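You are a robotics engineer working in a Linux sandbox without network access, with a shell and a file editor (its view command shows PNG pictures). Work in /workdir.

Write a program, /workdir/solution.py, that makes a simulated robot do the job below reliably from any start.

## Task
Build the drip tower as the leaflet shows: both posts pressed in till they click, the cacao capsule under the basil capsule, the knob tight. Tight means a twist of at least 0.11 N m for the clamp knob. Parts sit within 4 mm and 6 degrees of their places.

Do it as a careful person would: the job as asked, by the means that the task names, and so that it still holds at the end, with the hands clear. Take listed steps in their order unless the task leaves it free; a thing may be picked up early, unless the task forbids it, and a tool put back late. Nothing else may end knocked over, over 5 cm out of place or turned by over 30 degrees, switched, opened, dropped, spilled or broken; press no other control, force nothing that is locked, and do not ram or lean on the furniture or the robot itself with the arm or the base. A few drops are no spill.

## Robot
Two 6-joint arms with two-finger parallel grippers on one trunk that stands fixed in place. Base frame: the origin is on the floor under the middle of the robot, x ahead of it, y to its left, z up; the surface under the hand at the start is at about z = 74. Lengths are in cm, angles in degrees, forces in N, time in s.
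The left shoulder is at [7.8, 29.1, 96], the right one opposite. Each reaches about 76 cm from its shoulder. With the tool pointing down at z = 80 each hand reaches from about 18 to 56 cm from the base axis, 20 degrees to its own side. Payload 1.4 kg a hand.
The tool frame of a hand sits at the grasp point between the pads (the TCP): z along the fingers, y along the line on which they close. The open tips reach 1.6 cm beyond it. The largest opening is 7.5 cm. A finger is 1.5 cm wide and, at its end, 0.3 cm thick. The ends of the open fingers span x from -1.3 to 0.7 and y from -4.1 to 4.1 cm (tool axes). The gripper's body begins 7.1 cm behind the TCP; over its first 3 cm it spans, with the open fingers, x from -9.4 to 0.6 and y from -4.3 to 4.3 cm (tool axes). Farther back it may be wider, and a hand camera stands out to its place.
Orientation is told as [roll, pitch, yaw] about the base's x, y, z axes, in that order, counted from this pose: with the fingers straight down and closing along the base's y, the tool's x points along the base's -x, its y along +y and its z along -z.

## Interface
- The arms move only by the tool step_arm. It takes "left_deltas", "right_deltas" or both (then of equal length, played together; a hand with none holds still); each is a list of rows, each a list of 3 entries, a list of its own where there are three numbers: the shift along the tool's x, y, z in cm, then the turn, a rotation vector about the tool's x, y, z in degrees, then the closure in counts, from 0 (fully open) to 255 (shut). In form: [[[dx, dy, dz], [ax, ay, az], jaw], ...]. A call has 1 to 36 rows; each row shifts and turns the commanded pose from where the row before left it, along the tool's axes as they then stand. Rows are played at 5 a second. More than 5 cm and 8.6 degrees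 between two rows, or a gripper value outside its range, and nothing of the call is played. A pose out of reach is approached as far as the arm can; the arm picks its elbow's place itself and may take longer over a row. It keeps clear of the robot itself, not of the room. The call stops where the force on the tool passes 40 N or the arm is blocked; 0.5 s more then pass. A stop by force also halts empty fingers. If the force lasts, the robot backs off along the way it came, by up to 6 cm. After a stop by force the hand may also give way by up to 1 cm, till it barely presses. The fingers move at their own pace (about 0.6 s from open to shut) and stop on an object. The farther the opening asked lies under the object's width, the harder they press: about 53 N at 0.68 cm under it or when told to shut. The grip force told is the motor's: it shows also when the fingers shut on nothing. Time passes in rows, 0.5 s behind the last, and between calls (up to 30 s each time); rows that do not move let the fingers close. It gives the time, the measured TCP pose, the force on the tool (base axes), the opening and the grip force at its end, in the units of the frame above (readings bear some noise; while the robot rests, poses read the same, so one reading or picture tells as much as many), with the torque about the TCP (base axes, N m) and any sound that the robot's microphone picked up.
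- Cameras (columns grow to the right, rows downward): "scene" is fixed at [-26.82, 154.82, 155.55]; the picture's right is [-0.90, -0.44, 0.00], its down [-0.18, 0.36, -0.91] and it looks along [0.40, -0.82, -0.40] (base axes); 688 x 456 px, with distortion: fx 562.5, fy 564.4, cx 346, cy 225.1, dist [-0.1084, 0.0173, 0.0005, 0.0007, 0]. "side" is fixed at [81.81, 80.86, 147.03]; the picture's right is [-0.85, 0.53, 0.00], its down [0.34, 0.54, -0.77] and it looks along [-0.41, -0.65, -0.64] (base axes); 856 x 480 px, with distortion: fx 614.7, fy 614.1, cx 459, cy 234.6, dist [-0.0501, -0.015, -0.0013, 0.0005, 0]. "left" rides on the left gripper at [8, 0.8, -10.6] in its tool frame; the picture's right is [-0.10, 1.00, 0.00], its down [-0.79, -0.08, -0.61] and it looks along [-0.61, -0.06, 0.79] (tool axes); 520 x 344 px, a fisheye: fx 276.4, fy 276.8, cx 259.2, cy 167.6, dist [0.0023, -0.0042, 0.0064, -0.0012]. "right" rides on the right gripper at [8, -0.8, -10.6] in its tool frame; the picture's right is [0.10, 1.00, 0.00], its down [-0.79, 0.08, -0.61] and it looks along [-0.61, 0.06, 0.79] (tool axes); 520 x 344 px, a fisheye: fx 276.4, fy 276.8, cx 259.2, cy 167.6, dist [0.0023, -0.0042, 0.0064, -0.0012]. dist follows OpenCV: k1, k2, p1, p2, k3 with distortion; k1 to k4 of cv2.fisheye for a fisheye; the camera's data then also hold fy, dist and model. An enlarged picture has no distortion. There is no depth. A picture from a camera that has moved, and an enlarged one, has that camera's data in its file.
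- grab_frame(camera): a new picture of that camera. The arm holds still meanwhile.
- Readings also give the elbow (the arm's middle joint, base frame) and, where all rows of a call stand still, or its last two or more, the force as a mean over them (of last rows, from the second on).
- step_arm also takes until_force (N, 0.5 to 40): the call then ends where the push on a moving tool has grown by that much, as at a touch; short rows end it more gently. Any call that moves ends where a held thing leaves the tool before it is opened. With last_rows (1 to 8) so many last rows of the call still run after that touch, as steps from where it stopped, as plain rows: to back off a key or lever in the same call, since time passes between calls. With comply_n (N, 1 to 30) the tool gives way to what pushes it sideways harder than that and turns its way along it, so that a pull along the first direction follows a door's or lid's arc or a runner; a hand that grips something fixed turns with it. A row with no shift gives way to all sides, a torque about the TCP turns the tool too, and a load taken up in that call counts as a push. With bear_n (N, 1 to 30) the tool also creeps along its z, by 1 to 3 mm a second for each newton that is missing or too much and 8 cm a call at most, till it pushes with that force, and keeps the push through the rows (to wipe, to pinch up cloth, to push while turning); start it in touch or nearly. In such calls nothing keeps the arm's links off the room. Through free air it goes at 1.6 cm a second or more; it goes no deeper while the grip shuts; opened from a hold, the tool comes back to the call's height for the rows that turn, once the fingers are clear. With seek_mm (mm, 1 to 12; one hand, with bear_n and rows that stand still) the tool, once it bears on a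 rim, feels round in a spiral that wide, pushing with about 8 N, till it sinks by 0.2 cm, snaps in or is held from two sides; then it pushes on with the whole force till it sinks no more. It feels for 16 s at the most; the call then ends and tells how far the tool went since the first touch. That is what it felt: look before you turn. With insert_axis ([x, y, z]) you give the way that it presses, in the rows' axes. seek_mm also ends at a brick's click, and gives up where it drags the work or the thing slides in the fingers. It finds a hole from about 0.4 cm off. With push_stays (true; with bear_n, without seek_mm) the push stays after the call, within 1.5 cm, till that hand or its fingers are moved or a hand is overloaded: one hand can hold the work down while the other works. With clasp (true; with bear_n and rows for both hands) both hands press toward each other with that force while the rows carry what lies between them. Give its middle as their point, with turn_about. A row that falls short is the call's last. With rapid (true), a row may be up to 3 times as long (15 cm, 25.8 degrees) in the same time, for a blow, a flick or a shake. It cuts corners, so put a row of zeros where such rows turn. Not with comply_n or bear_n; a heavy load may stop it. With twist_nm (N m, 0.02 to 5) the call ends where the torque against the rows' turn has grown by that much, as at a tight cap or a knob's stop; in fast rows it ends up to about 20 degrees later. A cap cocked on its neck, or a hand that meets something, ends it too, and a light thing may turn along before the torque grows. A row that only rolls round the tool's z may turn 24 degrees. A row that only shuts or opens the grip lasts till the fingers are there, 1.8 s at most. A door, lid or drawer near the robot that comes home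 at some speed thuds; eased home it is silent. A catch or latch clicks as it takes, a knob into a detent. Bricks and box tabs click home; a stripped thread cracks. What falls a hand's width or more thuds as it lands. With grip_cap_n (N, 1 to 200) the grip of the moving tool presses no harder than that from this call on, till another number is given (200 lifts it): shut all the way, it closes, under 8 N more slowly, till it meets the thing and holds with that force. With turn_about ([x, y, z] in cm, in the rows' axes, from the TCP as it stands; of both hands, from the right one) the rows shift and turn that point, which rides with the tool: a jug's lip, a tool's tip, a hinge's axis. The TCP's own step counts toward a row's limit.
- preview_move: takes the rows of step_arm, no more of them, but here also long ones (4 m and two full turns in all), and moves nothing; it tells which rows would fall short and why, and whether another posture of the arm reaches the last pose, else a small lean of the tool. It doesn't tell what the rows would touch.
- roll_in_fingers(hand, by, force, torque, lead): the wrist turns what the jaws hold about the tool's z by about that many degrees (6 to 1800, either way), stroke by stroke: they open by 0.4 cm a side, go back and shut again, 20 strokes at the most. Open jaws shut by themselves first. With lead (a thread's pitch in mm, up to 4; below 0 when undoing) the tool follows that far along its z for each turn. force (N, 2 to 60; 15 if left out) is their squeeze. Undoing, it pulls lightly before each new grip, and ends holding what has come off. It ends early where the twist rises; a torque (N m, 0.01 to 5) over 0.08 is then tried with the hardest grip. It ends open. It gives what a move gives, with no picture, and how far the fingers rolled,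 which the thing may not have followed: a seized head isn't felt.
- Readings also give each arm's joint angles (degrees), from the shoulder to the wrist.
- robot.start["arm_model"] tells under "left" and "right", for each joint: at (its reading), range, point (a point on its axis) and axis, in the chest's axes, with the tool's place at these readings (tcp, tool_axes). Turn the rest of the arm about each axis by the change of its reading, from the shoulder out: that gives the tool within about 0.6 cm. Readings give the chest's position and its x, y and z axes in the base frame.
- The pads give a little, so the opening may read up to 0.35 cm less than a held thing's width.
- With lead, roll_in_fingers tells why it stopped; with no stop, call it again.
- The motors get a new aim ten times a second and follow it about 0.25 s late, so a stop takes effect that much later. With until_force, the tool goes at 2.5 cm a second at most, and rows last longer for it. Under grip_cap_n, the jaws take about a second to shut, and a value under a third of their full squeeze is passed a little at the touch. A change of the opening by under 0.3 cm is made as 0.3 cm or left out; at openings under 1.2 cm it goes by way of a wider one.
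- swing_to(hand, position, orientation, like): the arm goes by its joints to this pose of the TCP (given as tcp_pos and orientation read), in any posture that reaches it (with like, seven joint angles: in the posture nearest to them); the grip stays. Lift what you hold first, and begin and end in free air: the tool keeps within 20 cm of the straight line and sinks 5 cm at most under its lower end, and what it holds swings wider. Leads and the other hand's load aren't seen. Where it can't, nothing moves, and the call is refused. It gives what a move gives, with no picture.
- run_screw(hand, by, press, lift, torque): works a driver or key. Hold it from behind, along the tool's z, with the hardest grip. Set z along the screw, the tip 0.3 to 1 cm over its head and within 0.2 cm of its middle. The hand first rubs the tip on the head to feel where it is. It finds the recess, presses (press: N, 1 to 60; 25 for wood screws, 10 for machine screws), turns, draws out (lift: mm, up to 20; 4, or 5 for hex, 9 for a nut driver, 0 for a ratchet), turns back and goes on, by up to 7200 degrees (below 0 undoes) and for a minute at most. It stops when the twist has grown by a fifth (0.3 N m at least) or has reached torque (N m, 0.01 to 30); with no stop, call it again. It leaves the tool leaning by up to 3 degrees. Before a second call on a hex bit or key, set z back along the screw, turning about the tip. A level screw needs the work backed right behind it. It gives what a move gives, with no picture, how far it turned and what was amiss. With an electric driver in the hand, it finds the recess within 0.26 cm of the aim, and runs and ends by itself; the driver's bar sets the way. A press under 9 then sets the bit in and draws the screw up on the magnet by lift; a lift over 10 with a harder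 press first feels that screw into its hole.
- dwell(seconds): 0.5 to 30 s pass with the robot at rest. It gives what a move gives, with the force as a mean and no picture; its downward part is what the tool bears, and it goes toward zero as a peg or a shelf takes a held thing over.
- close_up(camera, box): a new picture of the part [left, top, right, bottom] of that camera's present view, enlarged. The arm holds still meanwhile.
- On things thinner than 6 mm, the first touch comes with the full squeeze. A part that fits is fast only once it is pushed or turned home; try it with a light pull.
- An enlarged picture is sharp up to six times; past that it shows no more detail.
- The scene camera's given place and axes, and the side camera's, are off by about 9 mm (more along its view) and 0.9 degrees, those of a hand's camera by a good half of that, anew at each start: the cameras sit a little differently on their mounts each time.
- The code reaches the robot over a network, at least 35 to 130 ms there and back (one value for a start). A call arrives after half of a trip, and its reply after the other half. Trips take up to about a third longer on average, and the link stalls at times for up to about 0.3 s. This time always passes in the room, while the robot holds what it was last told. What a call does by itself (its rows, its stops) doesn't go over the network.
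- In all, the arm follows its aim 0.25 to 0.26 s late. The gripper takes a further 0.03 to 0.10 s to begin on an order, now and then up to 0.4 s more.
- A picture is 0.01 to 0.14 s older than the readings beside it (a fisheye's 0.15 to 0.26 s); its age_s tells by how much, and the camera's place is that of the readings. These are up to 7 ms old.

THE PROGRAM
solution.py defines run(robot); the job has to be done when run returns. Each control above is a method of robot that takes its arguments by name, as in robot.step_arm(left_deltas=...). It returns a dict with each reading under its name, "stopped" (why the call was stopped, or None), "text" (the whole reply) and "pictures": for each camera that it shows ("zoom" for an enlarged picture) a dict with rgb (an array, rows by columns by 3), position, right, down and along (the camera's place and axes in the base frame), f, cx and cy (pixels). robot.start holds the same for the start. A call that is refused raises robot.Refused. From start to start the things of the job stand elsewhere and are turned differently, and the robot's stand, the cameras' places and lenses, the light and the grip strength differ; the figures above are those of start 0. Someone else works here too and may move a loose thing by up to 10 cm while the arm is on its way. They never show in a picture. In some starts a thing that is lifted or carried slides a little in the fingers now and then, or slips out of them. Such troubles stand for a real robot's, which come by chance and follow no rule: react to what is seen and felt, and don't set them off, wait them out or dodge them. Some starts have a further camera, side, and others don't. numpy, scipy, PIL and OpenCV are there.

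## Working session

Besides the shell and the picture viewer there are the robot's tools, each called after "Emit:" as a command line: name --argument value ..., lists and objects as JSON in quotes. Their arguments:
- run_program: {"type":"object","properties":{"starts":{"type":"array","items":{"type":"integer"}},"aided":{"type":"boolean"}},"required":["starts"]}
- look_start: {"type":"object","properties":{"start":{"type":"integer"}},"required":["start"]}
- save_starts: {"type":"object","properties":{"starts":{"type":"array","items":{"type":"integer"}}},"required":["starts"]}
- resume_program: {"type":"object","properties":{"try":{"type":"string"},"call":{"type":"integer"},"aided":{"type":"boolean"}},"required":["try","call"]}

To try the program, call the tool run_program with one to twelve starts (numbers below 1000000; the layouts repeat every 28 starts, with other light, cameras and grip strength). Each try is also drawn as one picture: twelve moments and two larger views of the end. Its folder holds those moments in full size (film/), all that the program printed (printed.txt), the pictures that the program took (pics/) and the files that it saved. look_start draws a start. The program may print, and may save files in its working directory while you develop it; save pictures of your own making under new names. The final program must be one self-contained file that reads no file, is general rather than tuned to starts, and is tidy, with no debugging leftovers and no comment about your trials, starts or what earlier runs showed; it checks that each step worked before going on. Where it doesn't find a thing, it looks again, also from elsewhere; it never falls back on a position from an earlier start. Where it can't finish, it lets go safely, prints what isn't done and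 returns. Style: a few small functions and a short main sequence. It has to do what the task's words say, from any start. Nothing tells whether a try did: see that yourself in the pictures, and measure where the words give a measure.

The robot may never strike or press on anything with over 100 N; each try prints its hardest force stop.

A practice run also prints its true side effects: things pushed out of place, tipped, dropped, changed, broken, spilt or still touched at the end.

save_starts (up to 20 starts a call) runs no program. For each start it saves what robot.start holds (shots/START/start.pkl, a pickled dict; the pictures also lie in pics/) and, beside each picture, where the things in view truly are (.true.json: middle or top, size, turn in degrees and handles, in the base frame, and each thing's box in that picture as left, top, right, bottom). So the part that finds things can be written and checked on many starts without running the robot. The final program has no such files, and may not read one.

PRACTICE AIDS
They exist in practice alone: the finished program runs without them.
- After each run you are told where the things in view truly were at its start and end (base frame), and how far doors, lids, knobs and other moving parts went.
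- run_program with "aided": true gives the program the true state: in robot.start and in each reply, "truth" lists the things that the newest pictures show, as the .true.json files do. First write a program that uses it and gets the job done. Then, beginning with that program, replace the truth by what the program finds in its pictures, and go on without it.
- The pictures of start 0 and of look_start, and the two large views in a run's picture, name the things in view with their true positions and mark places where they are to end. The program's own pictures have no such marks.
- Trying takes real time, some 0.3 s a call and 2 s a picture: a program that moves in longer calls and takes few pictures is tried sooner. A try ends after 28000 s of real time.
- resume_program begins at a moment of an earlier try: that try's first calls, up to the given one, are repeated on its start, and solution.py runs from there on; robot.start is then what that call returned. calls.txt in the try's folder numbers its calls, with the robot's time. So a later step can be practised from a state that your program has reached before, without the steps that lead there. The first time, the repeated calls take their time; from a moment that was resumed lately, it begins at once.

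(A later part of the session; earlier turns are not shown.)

```bash
cd /workdir; mkdir -p dev; cat > dev/kin0.py <<'EOF'
import pickle, numpy as np
for s in (0,3,7):
  st=pickle.load(open(f'/workdir/shots/{s}/start.pkl','rb'))
  for h in ('left','right'):
    m=st['arm_model'][h]; P=np.array(m['point']); A=np.array(m['axis']); T=np.array(m['tool_axes']); tcp=np.array(m['tcp']); q=m['at']
    x,y,z=T
    # wrist centre: closest point of J5 and J6 axes
    t=np.linalg.lstsq(np.c_[A[5],-A[6]],P[6]-P[5],rcond=None)[0]; W=P[5]+t[0]*A[5]
    f=P[4]-P[3]
    print(h,'L1',np.linalg.norm(P[3]-P[1]).round(3),'L2',np.linalg.norm(f).round(3),'off',(q[1]+q[3]-np.degrees(np.arctan2(np.hypot(*f[:2]),f[2]))).round(3),'L3',np.linalg.norm(W-P[4]).round(3),'gap',np.linalg.norm(P[6]+t[1]*A[6]-W).round(3),'tcp',(T@(tcp-W)).round(3), 'J6pt',(T@(P[6]-W)).round(2), st['chest position'])
EOF
python3 dev/kin0.py
```

```text
left L1 26.395 L2 25.227 off 13.773 L3 7.403 gap 0.001 tcp [4.3910e+00 1.0000e-03 1.6631e+01] J6pt [-0.    0.    3.53] [0.01, -0.01, 95.98]
right L1 26.401 L2 25.227 off 13.768 L3 7.405 gap 0.002 tcp [4.4000e+00 1.0000e-03 1.6627e+01] J6pt [ 0.   -0.    3.53] [0.01, -0.01, 95.98]
left L1 26.398 L2 25.224 off 13.763 L3 7.398 gap 0.0 tcp [ 4.4000e+00 -1.0000e-03  1.6636e+01] J6pt [-0.   -0.    3.53] [-0.0, 0.0, 96.01]
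right L1 26.396 L2 25.221 off 13.761 L3 7.396 gap 0.002 tcp [4.4010e+00 2.0000e-03 1.6631e+01] J6pt [0.   0.   3.53] [-0.0, 0.0, 96.01]
left L1 26.397 L2 25.216 off 13.761 L3 7.4 gap 0.003 tcp [4.4020e+00 3.0000e-03 1.6629e+01] J6pt [-0.    0.    3.53] [0.01, -0.01, 95.99]
right L1 26.398 L2 25.231 off 13.772 L3 7.402 gap 0.007 tcp [ 4.4000e+00 -7.0000e-03  1.6634e+01] J6pt [-0.   -0.01  3.53] [0.01, -0.01, 95.99]
```

```bash
cd /workdir; cat > dev/kin.py <<'EOF'
import numpy as np
from scipy.spatial.transform import Rotation
R0=np.diag([-1.,1,-1])
SIDE={'left':1,'right':-1}
def rot(axis,deg):
    v=np.zeros(3); v['xyz'.index(axis)]=np.radians(deg); return Rotation.from_rotvec(v).as_matrix()
def pose(R=np.eye(3),p=(0,0,0)):
    T=np.eye(4); T[:3,:3]=R; T[:3,3]=p; return T
def rpy(o): return Rotation.from_euler('xyz',o,degrees=True).as_matrix()@R0
def torpy(R): return Rotation.from_matrix(R@R0).as_euler('xyz',degrees=True)
LO=np.array([-148,-88,2,-88,2,-118.]); HI=np.array([173,118,175,88,178,118.])
def chain(h,q):
    """frames after each joint; q = six readings (without the dummy third)"""
    s=SIDE[h]
    T1=pose(rot('z',-s*q[0]),(6,30*s,96))
    T2=T1@pose(rot('y',q[1]),(2,0,0))
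    T3=T2@pose(rot('y',q[2]-13.77),(0,0,26.4))
    T4=T3@pose(rot('y',q[3]+13.77),(0,0,25.225))
    T5=T4@pose(rot('x',-s*(q[4]-90)),(0,0,7.4))
    T6=T5@pose(rot('z',-s*q[5]))
    return [T1,T2,T3,T4,T5,T6,T6@pose(p=(4.4,0,16.63))]
def fk(h,q): return chain(h,q)[-1]
def ik(h,T):
    s=SIDE[h]; R=T[:3,:3]; W=T[:3,3]-R@[4.4,0,16.63]-[6,30*s,96]
    a=np.degrees(np.arctan2(W[1],W[0])); M=rot('z',-a)@R
    phi,b,c=Rotation.from_matrix(M).as_euler('YXZ',degrees=True); phi%=360
    r=np.hypot(W[0],W[1])-2-7.4*np.sin(np.radians(phi)); z=W[2]-7.4*np.cos(np.radians(phi))
    d=np.hypot(r,z); k=(d*d-26.4**2-25.225**2)/(2*26.4*25.225)
    if abs(k)>1: return None
    e=np.arccos(k); q2=np.degrees(np.arctan2(r,z)-np.arctan2(25.225*np.sin(e),26.4+25.225*np.cos(e))); q3=np.degrees(e)+13.77
    return np.array([-s*a,q2,q3,phi-q2-q3,90-s*b,-s*c])
def ok(q,m=3): return q is not None and (q>LO+m).all() and (q<HI-m).all() and q[2]>25
def grip_pose(p,az,tilt,roll=0): return pose(rot('z',az)@rot('y',-tilt)@R0@rot('z',roll),p)
def joints(r,h): q=r[h+'_joint angles']; return np.array(q[:2]+q[3:])
def tcp(r,h): return pose(rpy(r[h+'_orientation']),r[h+'_tcp_pos'])
if __name__=='__main__':
    import pickle
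    for s in range(6):
        st=pickle.load(open(f'/workdir/shots/{s}/start.pkl','rb'))
        for h in SIDE:
            q=joints(st,h); T=tcp(st,h); print(np.abs(fk(h,q)-T).max().round(3), (ik(h,T)-q).round(2))
    print('radial reach (min,max) from J1 axis for tilt, z')
    for z in (75,80,85,90,95,100,105,110,115):
        row=[]
        for t in (-20,0,15,30,45,60,75,90):
            rs=[r for r in np.arange(8,80,.5) if ok(ik('left',grip_pose((6+r,30,z),0,t)))]
            row.append(f'{t}:{min(rs):.0f}-{max(rs):.0f}' if rs else f'{t}:none')
        print(z,'  '.join(row))
EOF
python3 dev/kin.py
```

```text
0.031 [-0.02 -0.01  0.09 -0.02 -0.03 -0.03]
0.017 [ 0.02 -0.01 -0.02  0.05  0.05  0.01]
0.032 [-0.04 -0.01  0.05 -0.07  0.08  0.06]
0.037 [ 0.09  0.03 -0.04  0.03 -0.01  0.08]
0.038 [-0.07 -0.05  0.11 -0.05 -0.02 -0.07]
0.037 [ 0.05 -0.04 -0.05  0.05  0.03  0.05]
0.017 [ 0.01 -0.01 -0.02  0.04  0.02  0.01]
0.02 [ 0.02  0.08 -0.13  0.12  0.    0.02]
0.016 [ 0.02 -0.02 -0.01  0.03  0.03 -0.08]
0.047 [ 0.07  0.1  -0.02  0.03 -0.05  0.07]
0.015 [-0.05 -0.02  0.04 -0.03 -0.05 -0.05]
0.036 [0.06 0.01 0.06 0.02 0.08 0.06]
radial reach (min,max) from J1 axis for tilt, z
75 -20:8-40  0:8-48  15:14-55  30:20-62  45:26-67  60:34-72  75:48-74  90:60-74
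80 -20:8-38  0:8-48  15:10-54  30:18-61  45:25-67  60:30-72  75:44-75  90:58-76
85 -20:8-36  0:8-47  15:8-54  30:8-60  45:20-66  60:30-72  75:36-75  90:54-76
90 -20:8-32  0:8-44  15:8-52  30:8-58  45:12-65  60:18-71  75:33-75  90:48-77
95 -20:8-22  0:8-40  15:8-50  30:8-56  45:9-64  60:16-70  75:27-74  90:36-77
100 -20:none  0:12-33  15:8-46  30:8-54  45:9-61  60:12-68  75:20-73  90:32-76
105 -20:none  0:none  15:14-40  30:10-50  45:9-58  60:12-66  75:16-72  90:22-76
110 -20:none  0:none  15:none  30:14-46  45:9-54  60:12-62  75:15-69  90:20-74
115 -20:none  0:none  15:none  30:27-32  45:12-49  60:12-58  75:15-66  90:17-72
```

```bash
cd /workdir; cat > dev/mv.py <<'EOF'
from kin import *
import time, pickle
inv=np.linalg.inv
def rows_between(poses,jaw):
    out=[]
    for A,B in zip(poses,poses[1:]):
        D=inv(A)@B; out.append([D[:3,3].round(4).tolist(),np.degrees(Rotation.from_matrix(D[:3,:3]).as_rotvec()).round(4).tolist(),int(jaw)])
    return out
def gap(A,B): 
    D=inv(A)@B; return np.linalg.norm(D[:3,3]),np.degrees(Rotation.from_matrix(D[:3,:3]).magnitude())
class Bot:
    def __init__(s,robot):
        s.robot=robot; s.r=robot.start; s.jaw={'left':0,'right':0}; s.log=[]; s.t0=time.time()
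    def tcp(s,h): return tcp(s.r,h)
    def play(s,h,poses,**kw):
        rows=rows_between(poses,s.jaw[h])
        for i in range(0,len(rows),36):
            s.r=s.robot.step_arm(**{h+'_deltas':rows[i:i+36]},**kw)
            if s.r['stopped']: print('STOP',s.r['stopped']); break
        return s.r
    def joint_move(s,h,T,step=3.5):
        A=s.tcp(h); qa,qb=ik(h,A),ik(h,T); assert ok(qb,1),qb
        n=1
        while True:
            P=[fk(h,qa+(qb-qa)*u) for u in np.linspace(0,1,n+1)]
            g=np.max([gap(a,b) for a,b in zip(P,P[1:])],0)
            if g[0]<step and g[1]<7.5: break
            n+=1
        return s.play(h,P)
    def line(s,h,T,step=2.,**kw):
        A=s.tcp(h); d,a=gap(A,T); n=max(1,int(np.ceil(max(d/step,a/5))))
        rv=Rotation.from_matrix(A[:3,:3].T@T[:3,:3]).as_rotvec()
        return s.play(h,[pose(A[:3,:3]@Rotation.from_rotvec(rv*u).as_matrix(),A[:3,3]+(T[:3,3]-A[:3,3])*u) for u in np.linspace(0,1,n+1)],**kw)
    def grip(s,h,jaw,**kw):
        s.jaw[h]=jaw; s.r=s.robot.step_arm(**{h+'_deltas':[[[0,0,0],[0,0,0],int(jaw)]]},**kw); return s.r
    def show(s,h,tag=''):
        r=s.r; print(tag,'t',r['t'],r[h+'_tcp_pos'],r[h+'_orientation'],r[h+'_joint angles'],'F',r[h+'_wrist_force'],'w',r[h+'_gripper_width'],r[h+'_finger_force'],r['stopped'],'wall %.0f'%(time.time()-s.t0),flush=True)
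    def snap(s,cam,box=None,tag=''):
        r=s.robot.grab_frame(camera=cam) if box is None else s.robot.close_up(camera=cam,box=[int(round(b)) for b in box])
        p=list(r['pictures'].values())[0]
        s.log.append(dict(cam=cam,box=box,tag=tag,pic=p,read={k:v for k,v in s.r.items() if k not in('pictures','truth')},truth=r.get('truth'),text=r['text'])); return p
    def save(s): pickle.dump(s.log,open('log.pkl','wb'))
EOF
cat > solution.py <<'EOF'
import sys; sys.path.insert(0,'/workdir/dev')
from mv import *
def run(robot):
    b=Bot(robot); h='left'
    try:
        b.joint_move(h,grip_pose((55,14,100),-15,28)); b.show(h)
        b.snap(h); 
        for box in ([150,20,370,166],[110,0,260,100],[260,0,410,100],[110,80,260,180],[260,80,410,180]): b.snap(h,box); print(b.log[-1]['text'],time.time()-b.t0)
        for h,s in (('left',1),('right',-1)):
            for az in (-45,-10,25):
                a=np.radians(az*s)
                b.joint_move(h,grip_pose((6+33*np.cos(a),30*s+33*np.sin(a),103),az*s,10)); b.show(h); b.snap(h); print(time.time()-b.t0)
            b.snap(h,[0,0,520,344]); b.snap(h,[130,0,390,172])
    finally: b.save()
EOF
```

```text
(no output)
```

Emit:
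run_program --starts '[0]' --aided true

```text
start 0: the program ran to its end; ended at 18 s after 23 calls; force stops 0; side effects: none; picture: runs/004_start0/film.png
truly, at the start (base frame, cm): tower base middle [51.5, 11.1, 75.5], turned -119.0 degrees; small flask middle [37.4, 57.1, 77.2], turned -173.0 degrees; drip funnel middle [59.8, 27.5, 79.1], turned -89.0 degrees; small ring arm middle [32.3, 1.6, 74.8], turned -86.0 degrees; large ring arm middle [47.0, -6.2, 74.8], turned 0.0 degrees; infusion glass middle [48.3, 31.2, 77.4], turned -23.0 degrees; stem filter middle [74.6, 35.0, 77.6], turned -162.0 degrees; cacao capsule middle [39.9, -16.1, 75.1], turned -121.0 degrees; basil capsule middle [27.8, -20.6, 75.1], turned 75.0 degrees; drip spreader middle [35.9, 21.3, 74.8], turned -39.0 degrees; rum reservoir middle [41.4, 43.0, 77.7], turned -69.0 degrees; reservoir lid middle [32.2, 45.9, 74.8], turned 99.0 degrees; valve needle middle [63.7, -19.6, 78.5], turned -86.0 degrees; long post middle [62.7, -6.6, 84.0], turned -86.0 degrees; short post middle [63.2, -13.0, 83.0], turned -86.0 degrees; clamp knob middle [44.9, -37.3, 75.3], turned -165.0 degrees
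truly, at the end (base frame, cm): tower base middle [51.5, 11.1, 75.5], turned -119.0 degrees; small flask middle [37.4, 57.1, 77.2], turned -173.0 degrees; drip funnel middle [59.8, 27.5, 79.1], turned -89.0 degrees; small ring arm middle [32.3, 1.6, 74.8], turned -86.0 degrees; large ring arm middle [47.0, -6.2, 74.8], turned 0.0 degrees; infusion glass middle [48.3, 31.2, 77.4], turned -23.0 degrees; stem filter middle [74.6, 35.0, 77.6], turned -162.0 degrees; cacao capsule middle [39.9, -16.1, 75.1], turned -121.0 degrees; basil capsule middle [27.8, -20.6, 75.1], turned 75.0 degrees; drip spreader middle [35.9, 21.3, 74.8], turned -39.0 degrees; rum reservoir middle [41.4, 43.0, 77.7], turned -69.0 degrees; reservoir lid middle [32.2, 45.9, 74.8], turned 99.0 degrees; valve needle middle [63.7, -19.6, 78.5], turned -86.0 degrees; long post middle [62.7, -6.6, 84.0], turned -86.0 degrees; short post middle [63.2, -13.0, 83.0], turned -86.0 degrees; clamp knob middle [44.9, -37.3, 75.3], turned -165.0 degrees
 t 2.4 [54.82, 13.85, 100.56] [0.0, -28.5, -14.9] [18.6, 43.4, 0.0, 40.4, 67.7, 91.7, 3.2] F [3.5, -2.3, 2.0] w 7.5 0.1 None wall 1
2.01 times; it has an f, cx and cy of its own 2.036245346069336
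2.68 times; it has an f, cx and cy of its own 2.4643447399139404
2.67 times; it has an f, cx and cy of its own 2.8818931579589844
3.01 times; it has an f, cx and cy of its own 3.288217544555664
2.99 times; it has an f, cx and cy of its own 3.6942121982574463
 t 5.7 [29.66, 6.64, 102.58] [0.1, -9.8, -45.1] [44.7, 15.1, 0.0, 76.0, 79.1, 90.0, -0.4] F [3.1, -1.8, 3.0] w 7.5 0.0 None wall 5
5.265311241149902
 t 7.8 [38.35, 24.36, 102.79] [0.0, -9.3, -9.6] [9.8, 14.8, 0.0, 76.0, 80.0, 90.0, 0.2] F [-4.4, 0.4, -3.5] w 7.5 0.0 None wall 6
6.498360633850098
 t 9.8 [35.97, 44.05, 103.05] [-0.1, -10.2, 24.6] [-25.1, 14.6, 0.0, 75.5, 79.6, 89.8, -0.5] F [-2.8, -1.5, -2.3] w 7.5 0.0 None wall 7
7.84594988822937
 t 13.7 [29.25, -6.66, 102.97] [0.2, -10.1, 45.2] [45.0, 14.3, 0.0, 76.1, 79.5, 89.7, -0.2] F [-2.4, -2.0, -1.2] w 7.5 0.1 None wall 10
10.697534084320068
 t 15.7 [38.58, -24.28, 102.97] [-0.5, -10.2, 9.8] [10.2, 14.6, 0.0, 75.8, 79.5, 90.6, 0.4] F [-1.9, 0.5, -1.7] w 7.5 0.0 None wall 11
11.884289979934692
 t 17.7 [35.86, -43.93, 103.08] [-0.1, -9.6, -25.2] [-25.0, 14.8, 0.0, 75.2, 80.3, 90.1, 0.2] F [-3.1, 1.5, -2.4] w 7.5 0.0 None wall 13
13.156337022781372
```

```bash
cd /workdir; cat > dev/mont.py <<'EOF'
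import sys, numpy as np, cv2
# usage: mont.py out cols scale files...
out,cols,sc=sys.argv[1],int(sys.argv[2]),float(sys.argv[3]); ims=[cv2.imread(f) for f in sys.argv[4:]]
h,w=ims[0].shape[:2]; w,h=int(w*sc),int(h*sc); res=[]
for f,i in zip(sys.argv[4:],ims):
    k=min(w/i.shape[1],h/i.shape[0]); j=cv2.resize(i,None,fx=k,fy=k,interpolation=cv2.INTER_AREA if k<1 else cv2.INTER_CUBIC)[:h,:w]; c=np.zeros((h,w,3),np.uint8); c[:j.shape[0],:j.shape[1]]=j
    cv2.putText(c,f.split('/')[-1][:-4][:40],(3,12),0,.42,(0,255,255),1); res.append(c)
while len(res)%cols: res.append(res[0]*0)
cv2.imwrite(out,np.vstack([np.hstack(res[i:i+cols]) for i in range(0,len(res),cols)]))
EOF
R=$(ls -d runs/*|tail -1); cut -c1-250 $R/printed.txt; python3 dev/mont.py tmp/a.png 3 1 $(ls $R/pics/*.png | grep -v 000_ | head -6);  python3 dev/mont.py tmp/b.png 3 1 $(ls $R/pics/*.png | grep -v 000_ | tail -10)
```

```text
 t 2.4 [54.82, 13.85, 100.56] [0.0, -28.5, -14.9] [18.6, 43.4, 0.0, 40.4, 67.7, 91.7, 3.2] F [3.5, -2.3, 2.0] w 7.5 0.1 None wall 1
2.01 times; it has an f, cx and cy of its own 2.036245346069336
2.68 times; it has an f, cx and cy of its own 2.4643447399139404
2.67 times; it has an f, cx and cy of its own 2.8818931579589844
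3.01 times; it has an f, cx and cy of its own 3.288217544555664
2.99 times; it has an f, cx and cy of its own 3.6942121982574463
 t 5.7 [29.66, 6.64, 102.58] [0.1, -9.8, -45.1] [44.7, 15.1, 0.0, 76.0, 79.1, 90.0, -0.4] F [3.1, -1.8, 3.0] w 7.5 0.0 None wall 5
5.265311241149902
 t 7.8 [38.35, 24.36, 102.79] [0.0, -9.3, -9.6] [9.8, 14.8, 0.0, 76.0, 80.0, 90.0, 0.2] F [-4.4, 0.4, -3.5] w 7.5 0.0 None wall 6
6.498360633850098
 t 9.8 [35.97, 44.05, 103.05] [-0.1, -10.2, 24.6] [-25.1, 14.6, 0.0, 75.5, 79.6, 89.8, -0.5] F [-2.8, -1.5, -2.3] w 7.5 0.0 None wall 7
7.84594988822937
 t 13.7 [29.25, -6.66, 102.97] [0.2, -10.1, 45.2] [45.0, 14.3, 0.0, 76.1, 79.5, 89.7, -0.2] F [-2.4, -2.0, -1.2] w 7.5 0.1 None wall 10
10.697534084320068
 t 15.7 [38.58, -24.28, 102.97] [-0.5, -10.2, 9.8] [10.2, 14.6, 0.0, 75.8, 79.5, 90.6, 0.4] F [-1.9, 0.5, -1.7] w 7.5 0.0 None wall 11
11.884289979934692
 t 17.7 [35.86, -43.93, 103.08] [-0.1, -9.6, -25.2] [-25.0, 14.8, 0.0, 75.2, 80.3, 90.1, 0.2] F [-3.1, 1.5, -2.4] w 7.5 0.0 None wall 13
13.156337022781372
```

View /workdir/tmp/a.png

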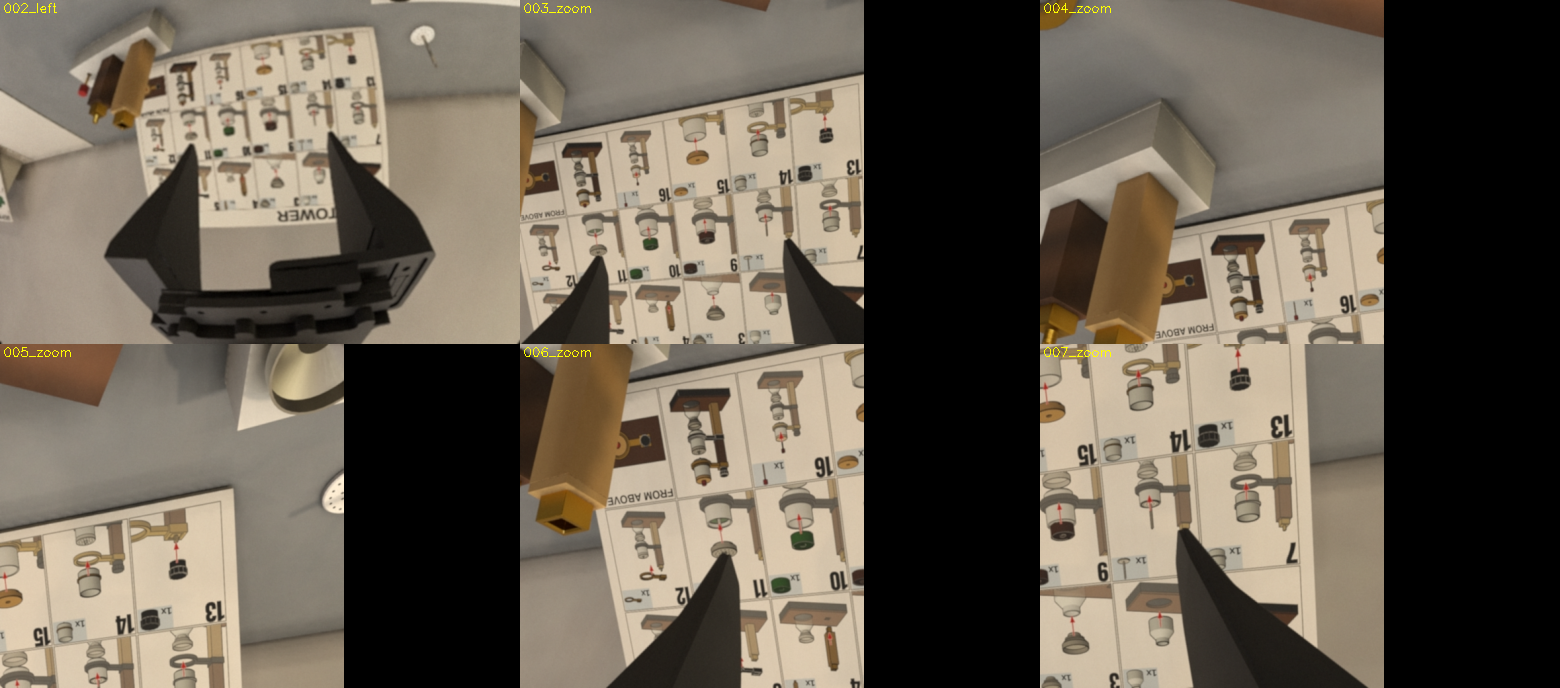

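View /workdir/tmp/b.png

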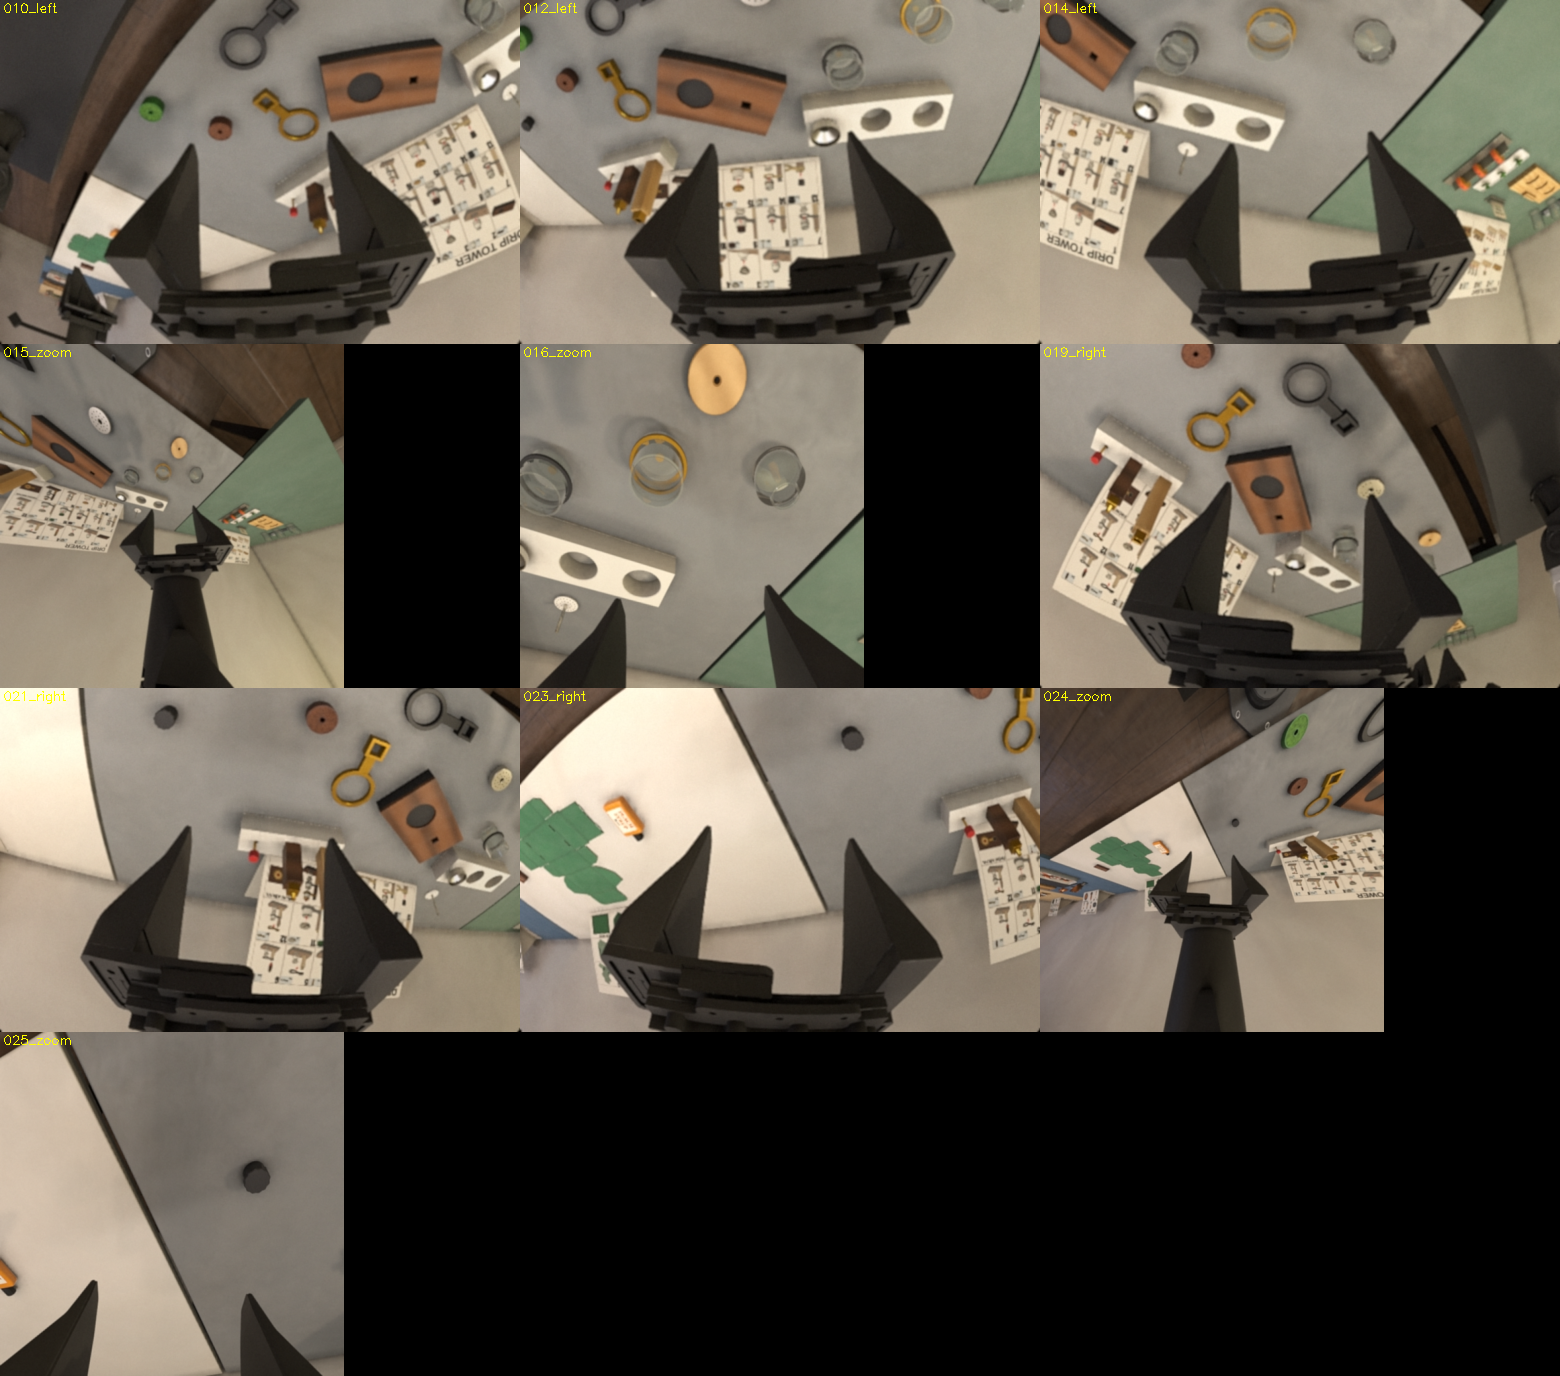

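```bash
cd /workdir; cat >> dev/mv.py <<'EOF'
import cv2
def cam_pose(p): return pose(np.c_[p['right'],p['down'],p['along']],p['position'])
def to_px(p,X):
    X=np.asarray(X,float); x,y,z=X[...,0],X[...,1],X[...,2]; r=np.hypot(x,y)+1e-9; k=p.get('dist')
    if p.get('model')=='fisheye':
        t=np.arctan2(r,z); s=t*(1+k[0]*t**2+k[1]*t**4+k[2]*t**6+k[3]*t**8)/r; u,v=x*s,y*s
    else:
        u,v=x/z,y/z
        if p.get('model')=='radial':
            r2=u*u+v*v; s=1+k[0]*r2+k[1]*r2**2+k[4]*r2**3
            u,v=u*s+2*k[2]*u*v+k[3]*(r2+2*u*u),v*s+k[2]*(r2+2*v*v)+2*k[3]*u*v
    return np.stack([p['f']*u+p['cx'],p.get('fy',p['f'])*v+p['cy']],-1)
def proj(p,X,C=None):
    C=cam_pose(p) if C is None else C
    return to_px(p,(np.asarray(X,float)-C[:3,3])@C[:3,:3])
def truths(start):
    return {t['name']:t for t in start['truth']}
EOF
cat > solution.py <<'EOF'
import sys; sys.path.insert(0,'/workdir/dev')
from mv import *
def run(robot):
    b=Bot(robot); h='left'
    try:
        b.joint_move(h,grip_pose((55,14,100),-15,28))
        b.joint_move(h,grip_pose((63,11,97),-10,38)); b.show(h)
        p=b.snap(h); print({k:v for k,v in p.items() if k!='rgb'})
        for y in (60,130):
            for x in range(110,430,60):
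                p=b.snap(h,[x-38,y-38,x+38,y+38])
        print({k:v for k,v in p.items() if k!='rgb'},b.log[-1]['text'])
        b.joint_move(h,grip_pose((63,11,103),-10,45)); b.show(h)
        p=b.snap(h)
        for y in (60,130):
            for x in range(110,430,60):
                p=b.snap(h,[x-38,y-38,x+38,y+38])
    finally: b.save()
EOF
```

```text
(no output)
```

Emit:
run_program --starts '[0]' --aided true

```text
start 0: the program crashed; ended at 2 s after 1 calls; force stops 0; side effects: none; picture: runs/005_start0/film.png
truly, at the start (base frame, cm): tower base middle [51.5, 11.1, 75.5], turned -119.0 degrees; small flask middle [37.4, 57.1, 77.2], turned -173.0 degrees; drip funnel middle [59.8, 27.5, 79.1], turned -89.0 degrees; small ring arm middle [32.3, 1.6, 74.8], turned -86.0 degrees; large ring arm middle [47.0, -6.2, 74.8], turned 0.0 degrees; infusion glass middle [48.3, 31.2, 77.4], turned -23.0 degrees; stem filter middle [74.6, 35.0, 77.6], turned -162.0 degrees; cacao capsule middle [39.9, -16.1, 75.1], turned -121.0 degrees; basil capsule middle [27.8, -20.6, 75.1], turned 75.0 degrees; drip spreader middle [35.9, 21.3, 74.8], turned -39.0 degrees; rum reservoir middle [41.4, 43.0, 77.7], turned -69.0 degrees; reservoir lid middle [32.2, 45.9, 74.8], turned 99.0 degrees; valve needle middle [63.7, -19.6, 78.5], turned -86.0 degrees; long post middle [62.7, -6.6, 84.0], turned -86.0 degrees; short post middle [63.2, -13.0, 83.0], turned -86.0 degrees; clamp knob middle [44.9, -37.3, 75.3], turned -165.0 degrees
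truly, at the end (base frame, cm): tower base middle [51.5, 11.1, 75.5], turned -119.0 degrees; small flask middle [37.4, 57.1, 77.2], turned -173.0 degrees; drip funnel middle [59.8, 27.5, 79.1], turned -89.0 degrees; small ring arm middle [32.3, 1.6, 74.8], turned -86.0 degrees; large ring arm middle [47.0, -6.2, 74.8], turned 0.0 degrees; infusion glass middle [48.3, 31.2, 77.4], turned -23.0 degrees; stem filter middle [74.6, 35.0, 77.6], turned -162.0 degrees; cacao capsule middle [39.9, -16.1, 75.1], turned -121.0 degrees; basil capsule middle [27.8, -20.6, 75.1], turned 75.0 degrees; drip spreader middle [35.9, 21.3, 74.8], turned -39.0 degrees; rum reservoir middle [41.4, 43.0, 77.7], turned -69.0 degrees; reservoir lid middle [32.2, 45.9, 74.8], turned 99.0 degrees; valve needle middle [63.7, -19.6, 78.5], turned -86.0 degrees; long post middle [62.7, -6.6, 84.0], turned -86.0 degrees; short post middle [63.2, -13.0, 83.0], turned -86.0 degrees; clamp knob middle [44.9, -37.3, 75.3], turned -165.0 degrees
Traceback (most recent call last):
  File "solution.py", line 7, in run
    b.joint_move(h,grip_pose((63,11,97),-10,38)); b.show(h)
    ~~~~~~~~~~~~^^^^^^^^^^^^^^^^^^^^^^^^^^^^^^^^
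  File "/workdir/dev/mv.py", line 22, in joint_move
    A=s.tcp(h); qa,qb=ik(h,A),ik(h,T); assert ok(qb,1),qb
                                              ~~^^^^^^
AssertionError: None
```

```bash
cd /workdir; R=$(ls -d runs/*|tail -1); cat > /tmp/v.py <<'EOF'
import sys,pickle,cv2,numpy as np
L=pickle.load(open(sys.argv[1]+'/log.pkl','rb'))
ims=[l['pic']['rgb'][::-1,::-1,::-1] for l in L if l['box']]
A=np.vstack([np.hstack(ims[6:12][::-1]),np.hstack(ims[0:6][::-1])]); B=np.vstack([np.hstack(ims[18:24][::-1]),np.hstack(ims[12:18][::-1])])
cv2.imwrite('tmp/a.png',np.vstack([B[:344],A]))
EOF
python3 /tmp/v.py $R
```

```text
Traceback (most recent call last):
  File "/tmp/v.py", line 4, in <module>
    A=np.vstack([np.hstack(ims[6:12][::-1]),np.hstack(ims[0:6][::-1])]); B=np.vstack([np.hstack(ims[18:24][::-1]),np.hstack(ims[12:18][::-1])])
                 ~~~~~~~~~^^^^^^^^^^^^^^^^^
ValueError: need at least one array to concatenate
```

View /workdir/tmp/a.png

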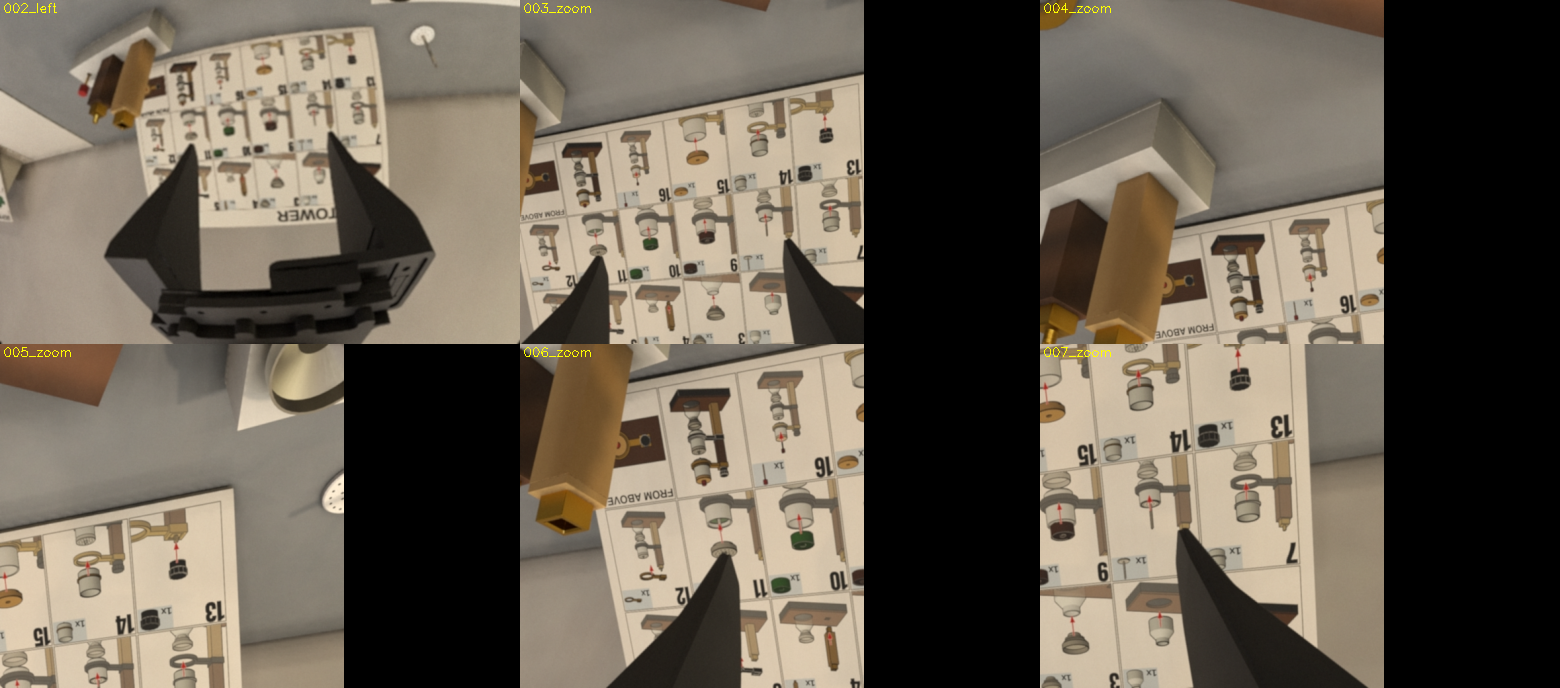

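```bash
cd /workdir; cat > solution.py <<'EOF'
import sys; sys.path.insert(0,'/workdir/dev')
from mv import *
def run(robot):
    b=Bot(robot); h='left'; TR=truths(robot.start)
    try:
        b.joint_move(h,grip_pose((55,14,100),-15,28))
        for P,t in (((60,12,99),40),((60,12,105),50)):
            b.joint_move(h,grip_pose(P,-14,t))
            p=b.snap(h)
            for y in (60,130):
                for x in range(130,410,50):
                    p=b.snap(h,[x-36,y-36,x+36,y+36],'leaf')
        print({k:v for k,v in p.items() if k!='rgb'},b.log[-1]['text'])
        b.joint_move(h,grip_pose((30,40,103),0,10))
        for cam in ('side','scene'):
            p=robot.start['pictures'][cam]
            for n,t in TR.items():
                u=proj(p,t['centre']); s=max(max(t['size'])*0.75*p['f']/np.linalg.norm(p['position']-t['centre']),p['rgb'].shape[0]/12)
                try: b.snap(cam,[u[0]-s,u[1]-s,u[0]+s,u[1]+s],n)
                except robot.Refused as e: print(n,e)
    finally: b.save()
EOF
```

```text
(no output)
```

Emit:
run_program --starts '[0]' --aided true

```text
start 0: the program ran to its end; ended at 17 s after 62 calls; force stops 0; side effects: none; picture: runs/006_start0/film.png
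truly, at the start (base frame, cm): tower base middle [51.5, 11.1, 75.5], turned -119.0 degrees; small flask middle [37.4, 57.1, 77.2], turned -173.0 degrees; drip funnel middle [59.8, 27.5, 79.1], turned -89.0 degrees; small ring arm middle [32.3, 1.6, 74.8], turned -86.0 degrees; large ring arm middle [47.0, -6.2, 74.8], turned 0.0 degrees; infusion glass middle [48.3, 31.2, 77.4], turned -23.0 degrees; stem filter middle [74.6, 35.0, 77.6], turned -162.0 degrees; cacao capsule middle [39.9, -16.1, 75.1], turned -121.0 degrees; basil capsule middle [27.8, -20.6, 75.1], turned 75.0 degrees; drip spreader middle [35.9, 21.3, 74.8], turned -39.0 degrees; rum reservoir middle [41.4, 43.0, 77.7], turned -69.0 degrees; reservoir lid middle [32.2, 45.9, 74.8], turned 99.0 degrees; valve needle middle [63.7, -19.6, 78.5], turned -86.0 degrees; long post middle [62.7, -6.6, 84.0], turned -86.0 degrees; short post middle [63.2, -13.0, 83.0], turned -86.0 degrees; clamp knob middle [44.9, -37.3, 75.3], turned -165.0 degrees
truly, at the end (base frame, cm): tower base middle [51.5, 11.1, 75.5], turned -119.0 degrees; small flask middle [37.4, 57.1, 77.2], turned -173.0 degrees; drip funnel middle [59.8, 27.5, 79.1], turned -89.0 degrees; small ring arm middle [32.3, 1.6, 74.8], turned -86.0 degrees; large ring arm middle [47.0, -6.2, 74.8], turned 0.0 degrees; infusion glass middle [48.3, 31.2, 77.4], turned -23.0 degrees; stem filter middle [74.6, 35.0, 77.6], turned -162.0 degrees; cacao capsule middle [39.9, -16.1, 75.1], turned -121.0 degrees; basil capsule middle [27.8, -20.6, 75.1], turned 75.0 degrees; drip spreader middle [35.9, 21.3, 74.8], turned -39.0 degrees; rum reservoir middle [41.4, 43.0, 77.7], turned -69.0 degrees; reservoir lid middle [32.2, 45.9, 74.8], turned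 99.0 degrees; valve needle middle [63.7, -19.6, 78.5], turned -86.0 degrees; long post middle [62.7, -6.6, 84.0], turned -86.0 degrees; short post middle [63.2, -13.0, 83.0], turned -86.0 degrees; clamp knob middle [44.9, -37.3, 75.3], turned -165.0 degrees
{'position': array([ 47.41,  15.97, 105.37]), 'right': array([0.3023, 0.9504, 0.0739]), 'down': array([ 0.0222, -0.0845,  0.9962]), 'along': array([ 0.9529, -0.2995, -0.0467]), 'f': 1537.8, 'cx': -487.0, 'cy': 500.6, 'age_s': 0.218} 5.56 times; it has an f, cx and cy of its own
stem filter 481 is not a number from 0 to 480
```

```bash
cd /workdir; R=$(ls -d runs/*|tail -1); cat > /tmp/v.py <<'EOF'
import sys,pickle,cv2,numpy as np
L=pickle.load(open(sys.argv[1]+'/log.pkl','rb'))
ims=[l['pic']['rgb'][::-1,::-1,::-1] for l in L if l['tag']=='leaf']
A=np.vstack([np.hstack(ims[6:12][::-1]),np.hstack(ims[0:6][::-1])]); B=np.vstack([np.hstack(ims[18:24][::-1]),np.hstack(ims[12:18][::-1])])
cv2.imwrite('tmp/a.png',np.vstack([B[:344],A]))
for cam in ('side','scene'):
    ims=[l['pic']['rgb'][:,:,::-1] for l in L if l['cam']==cam]; print([i.shape for i in ims][:3])
    h,w=ims[0].shape[:2]; ims=[i[:,(w-h)//2:(w+h)//2] for i in ims]
    while len(ims)%4: ims.append(ims[0]*0)
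    cv2.imwrite(f'tmp/{cam}.png',np.vstack([np.hstack(ims[i:i+4]) for i in range(0,len(ims),4)]))
EOF
python3 /tmp/v.py $R
```

```text
[(479, 856, 3), (479, 856, 3), (479, 856, 3)]
[(452, 688, 3), (452, 688, 3), (452, 688, 3)]
```

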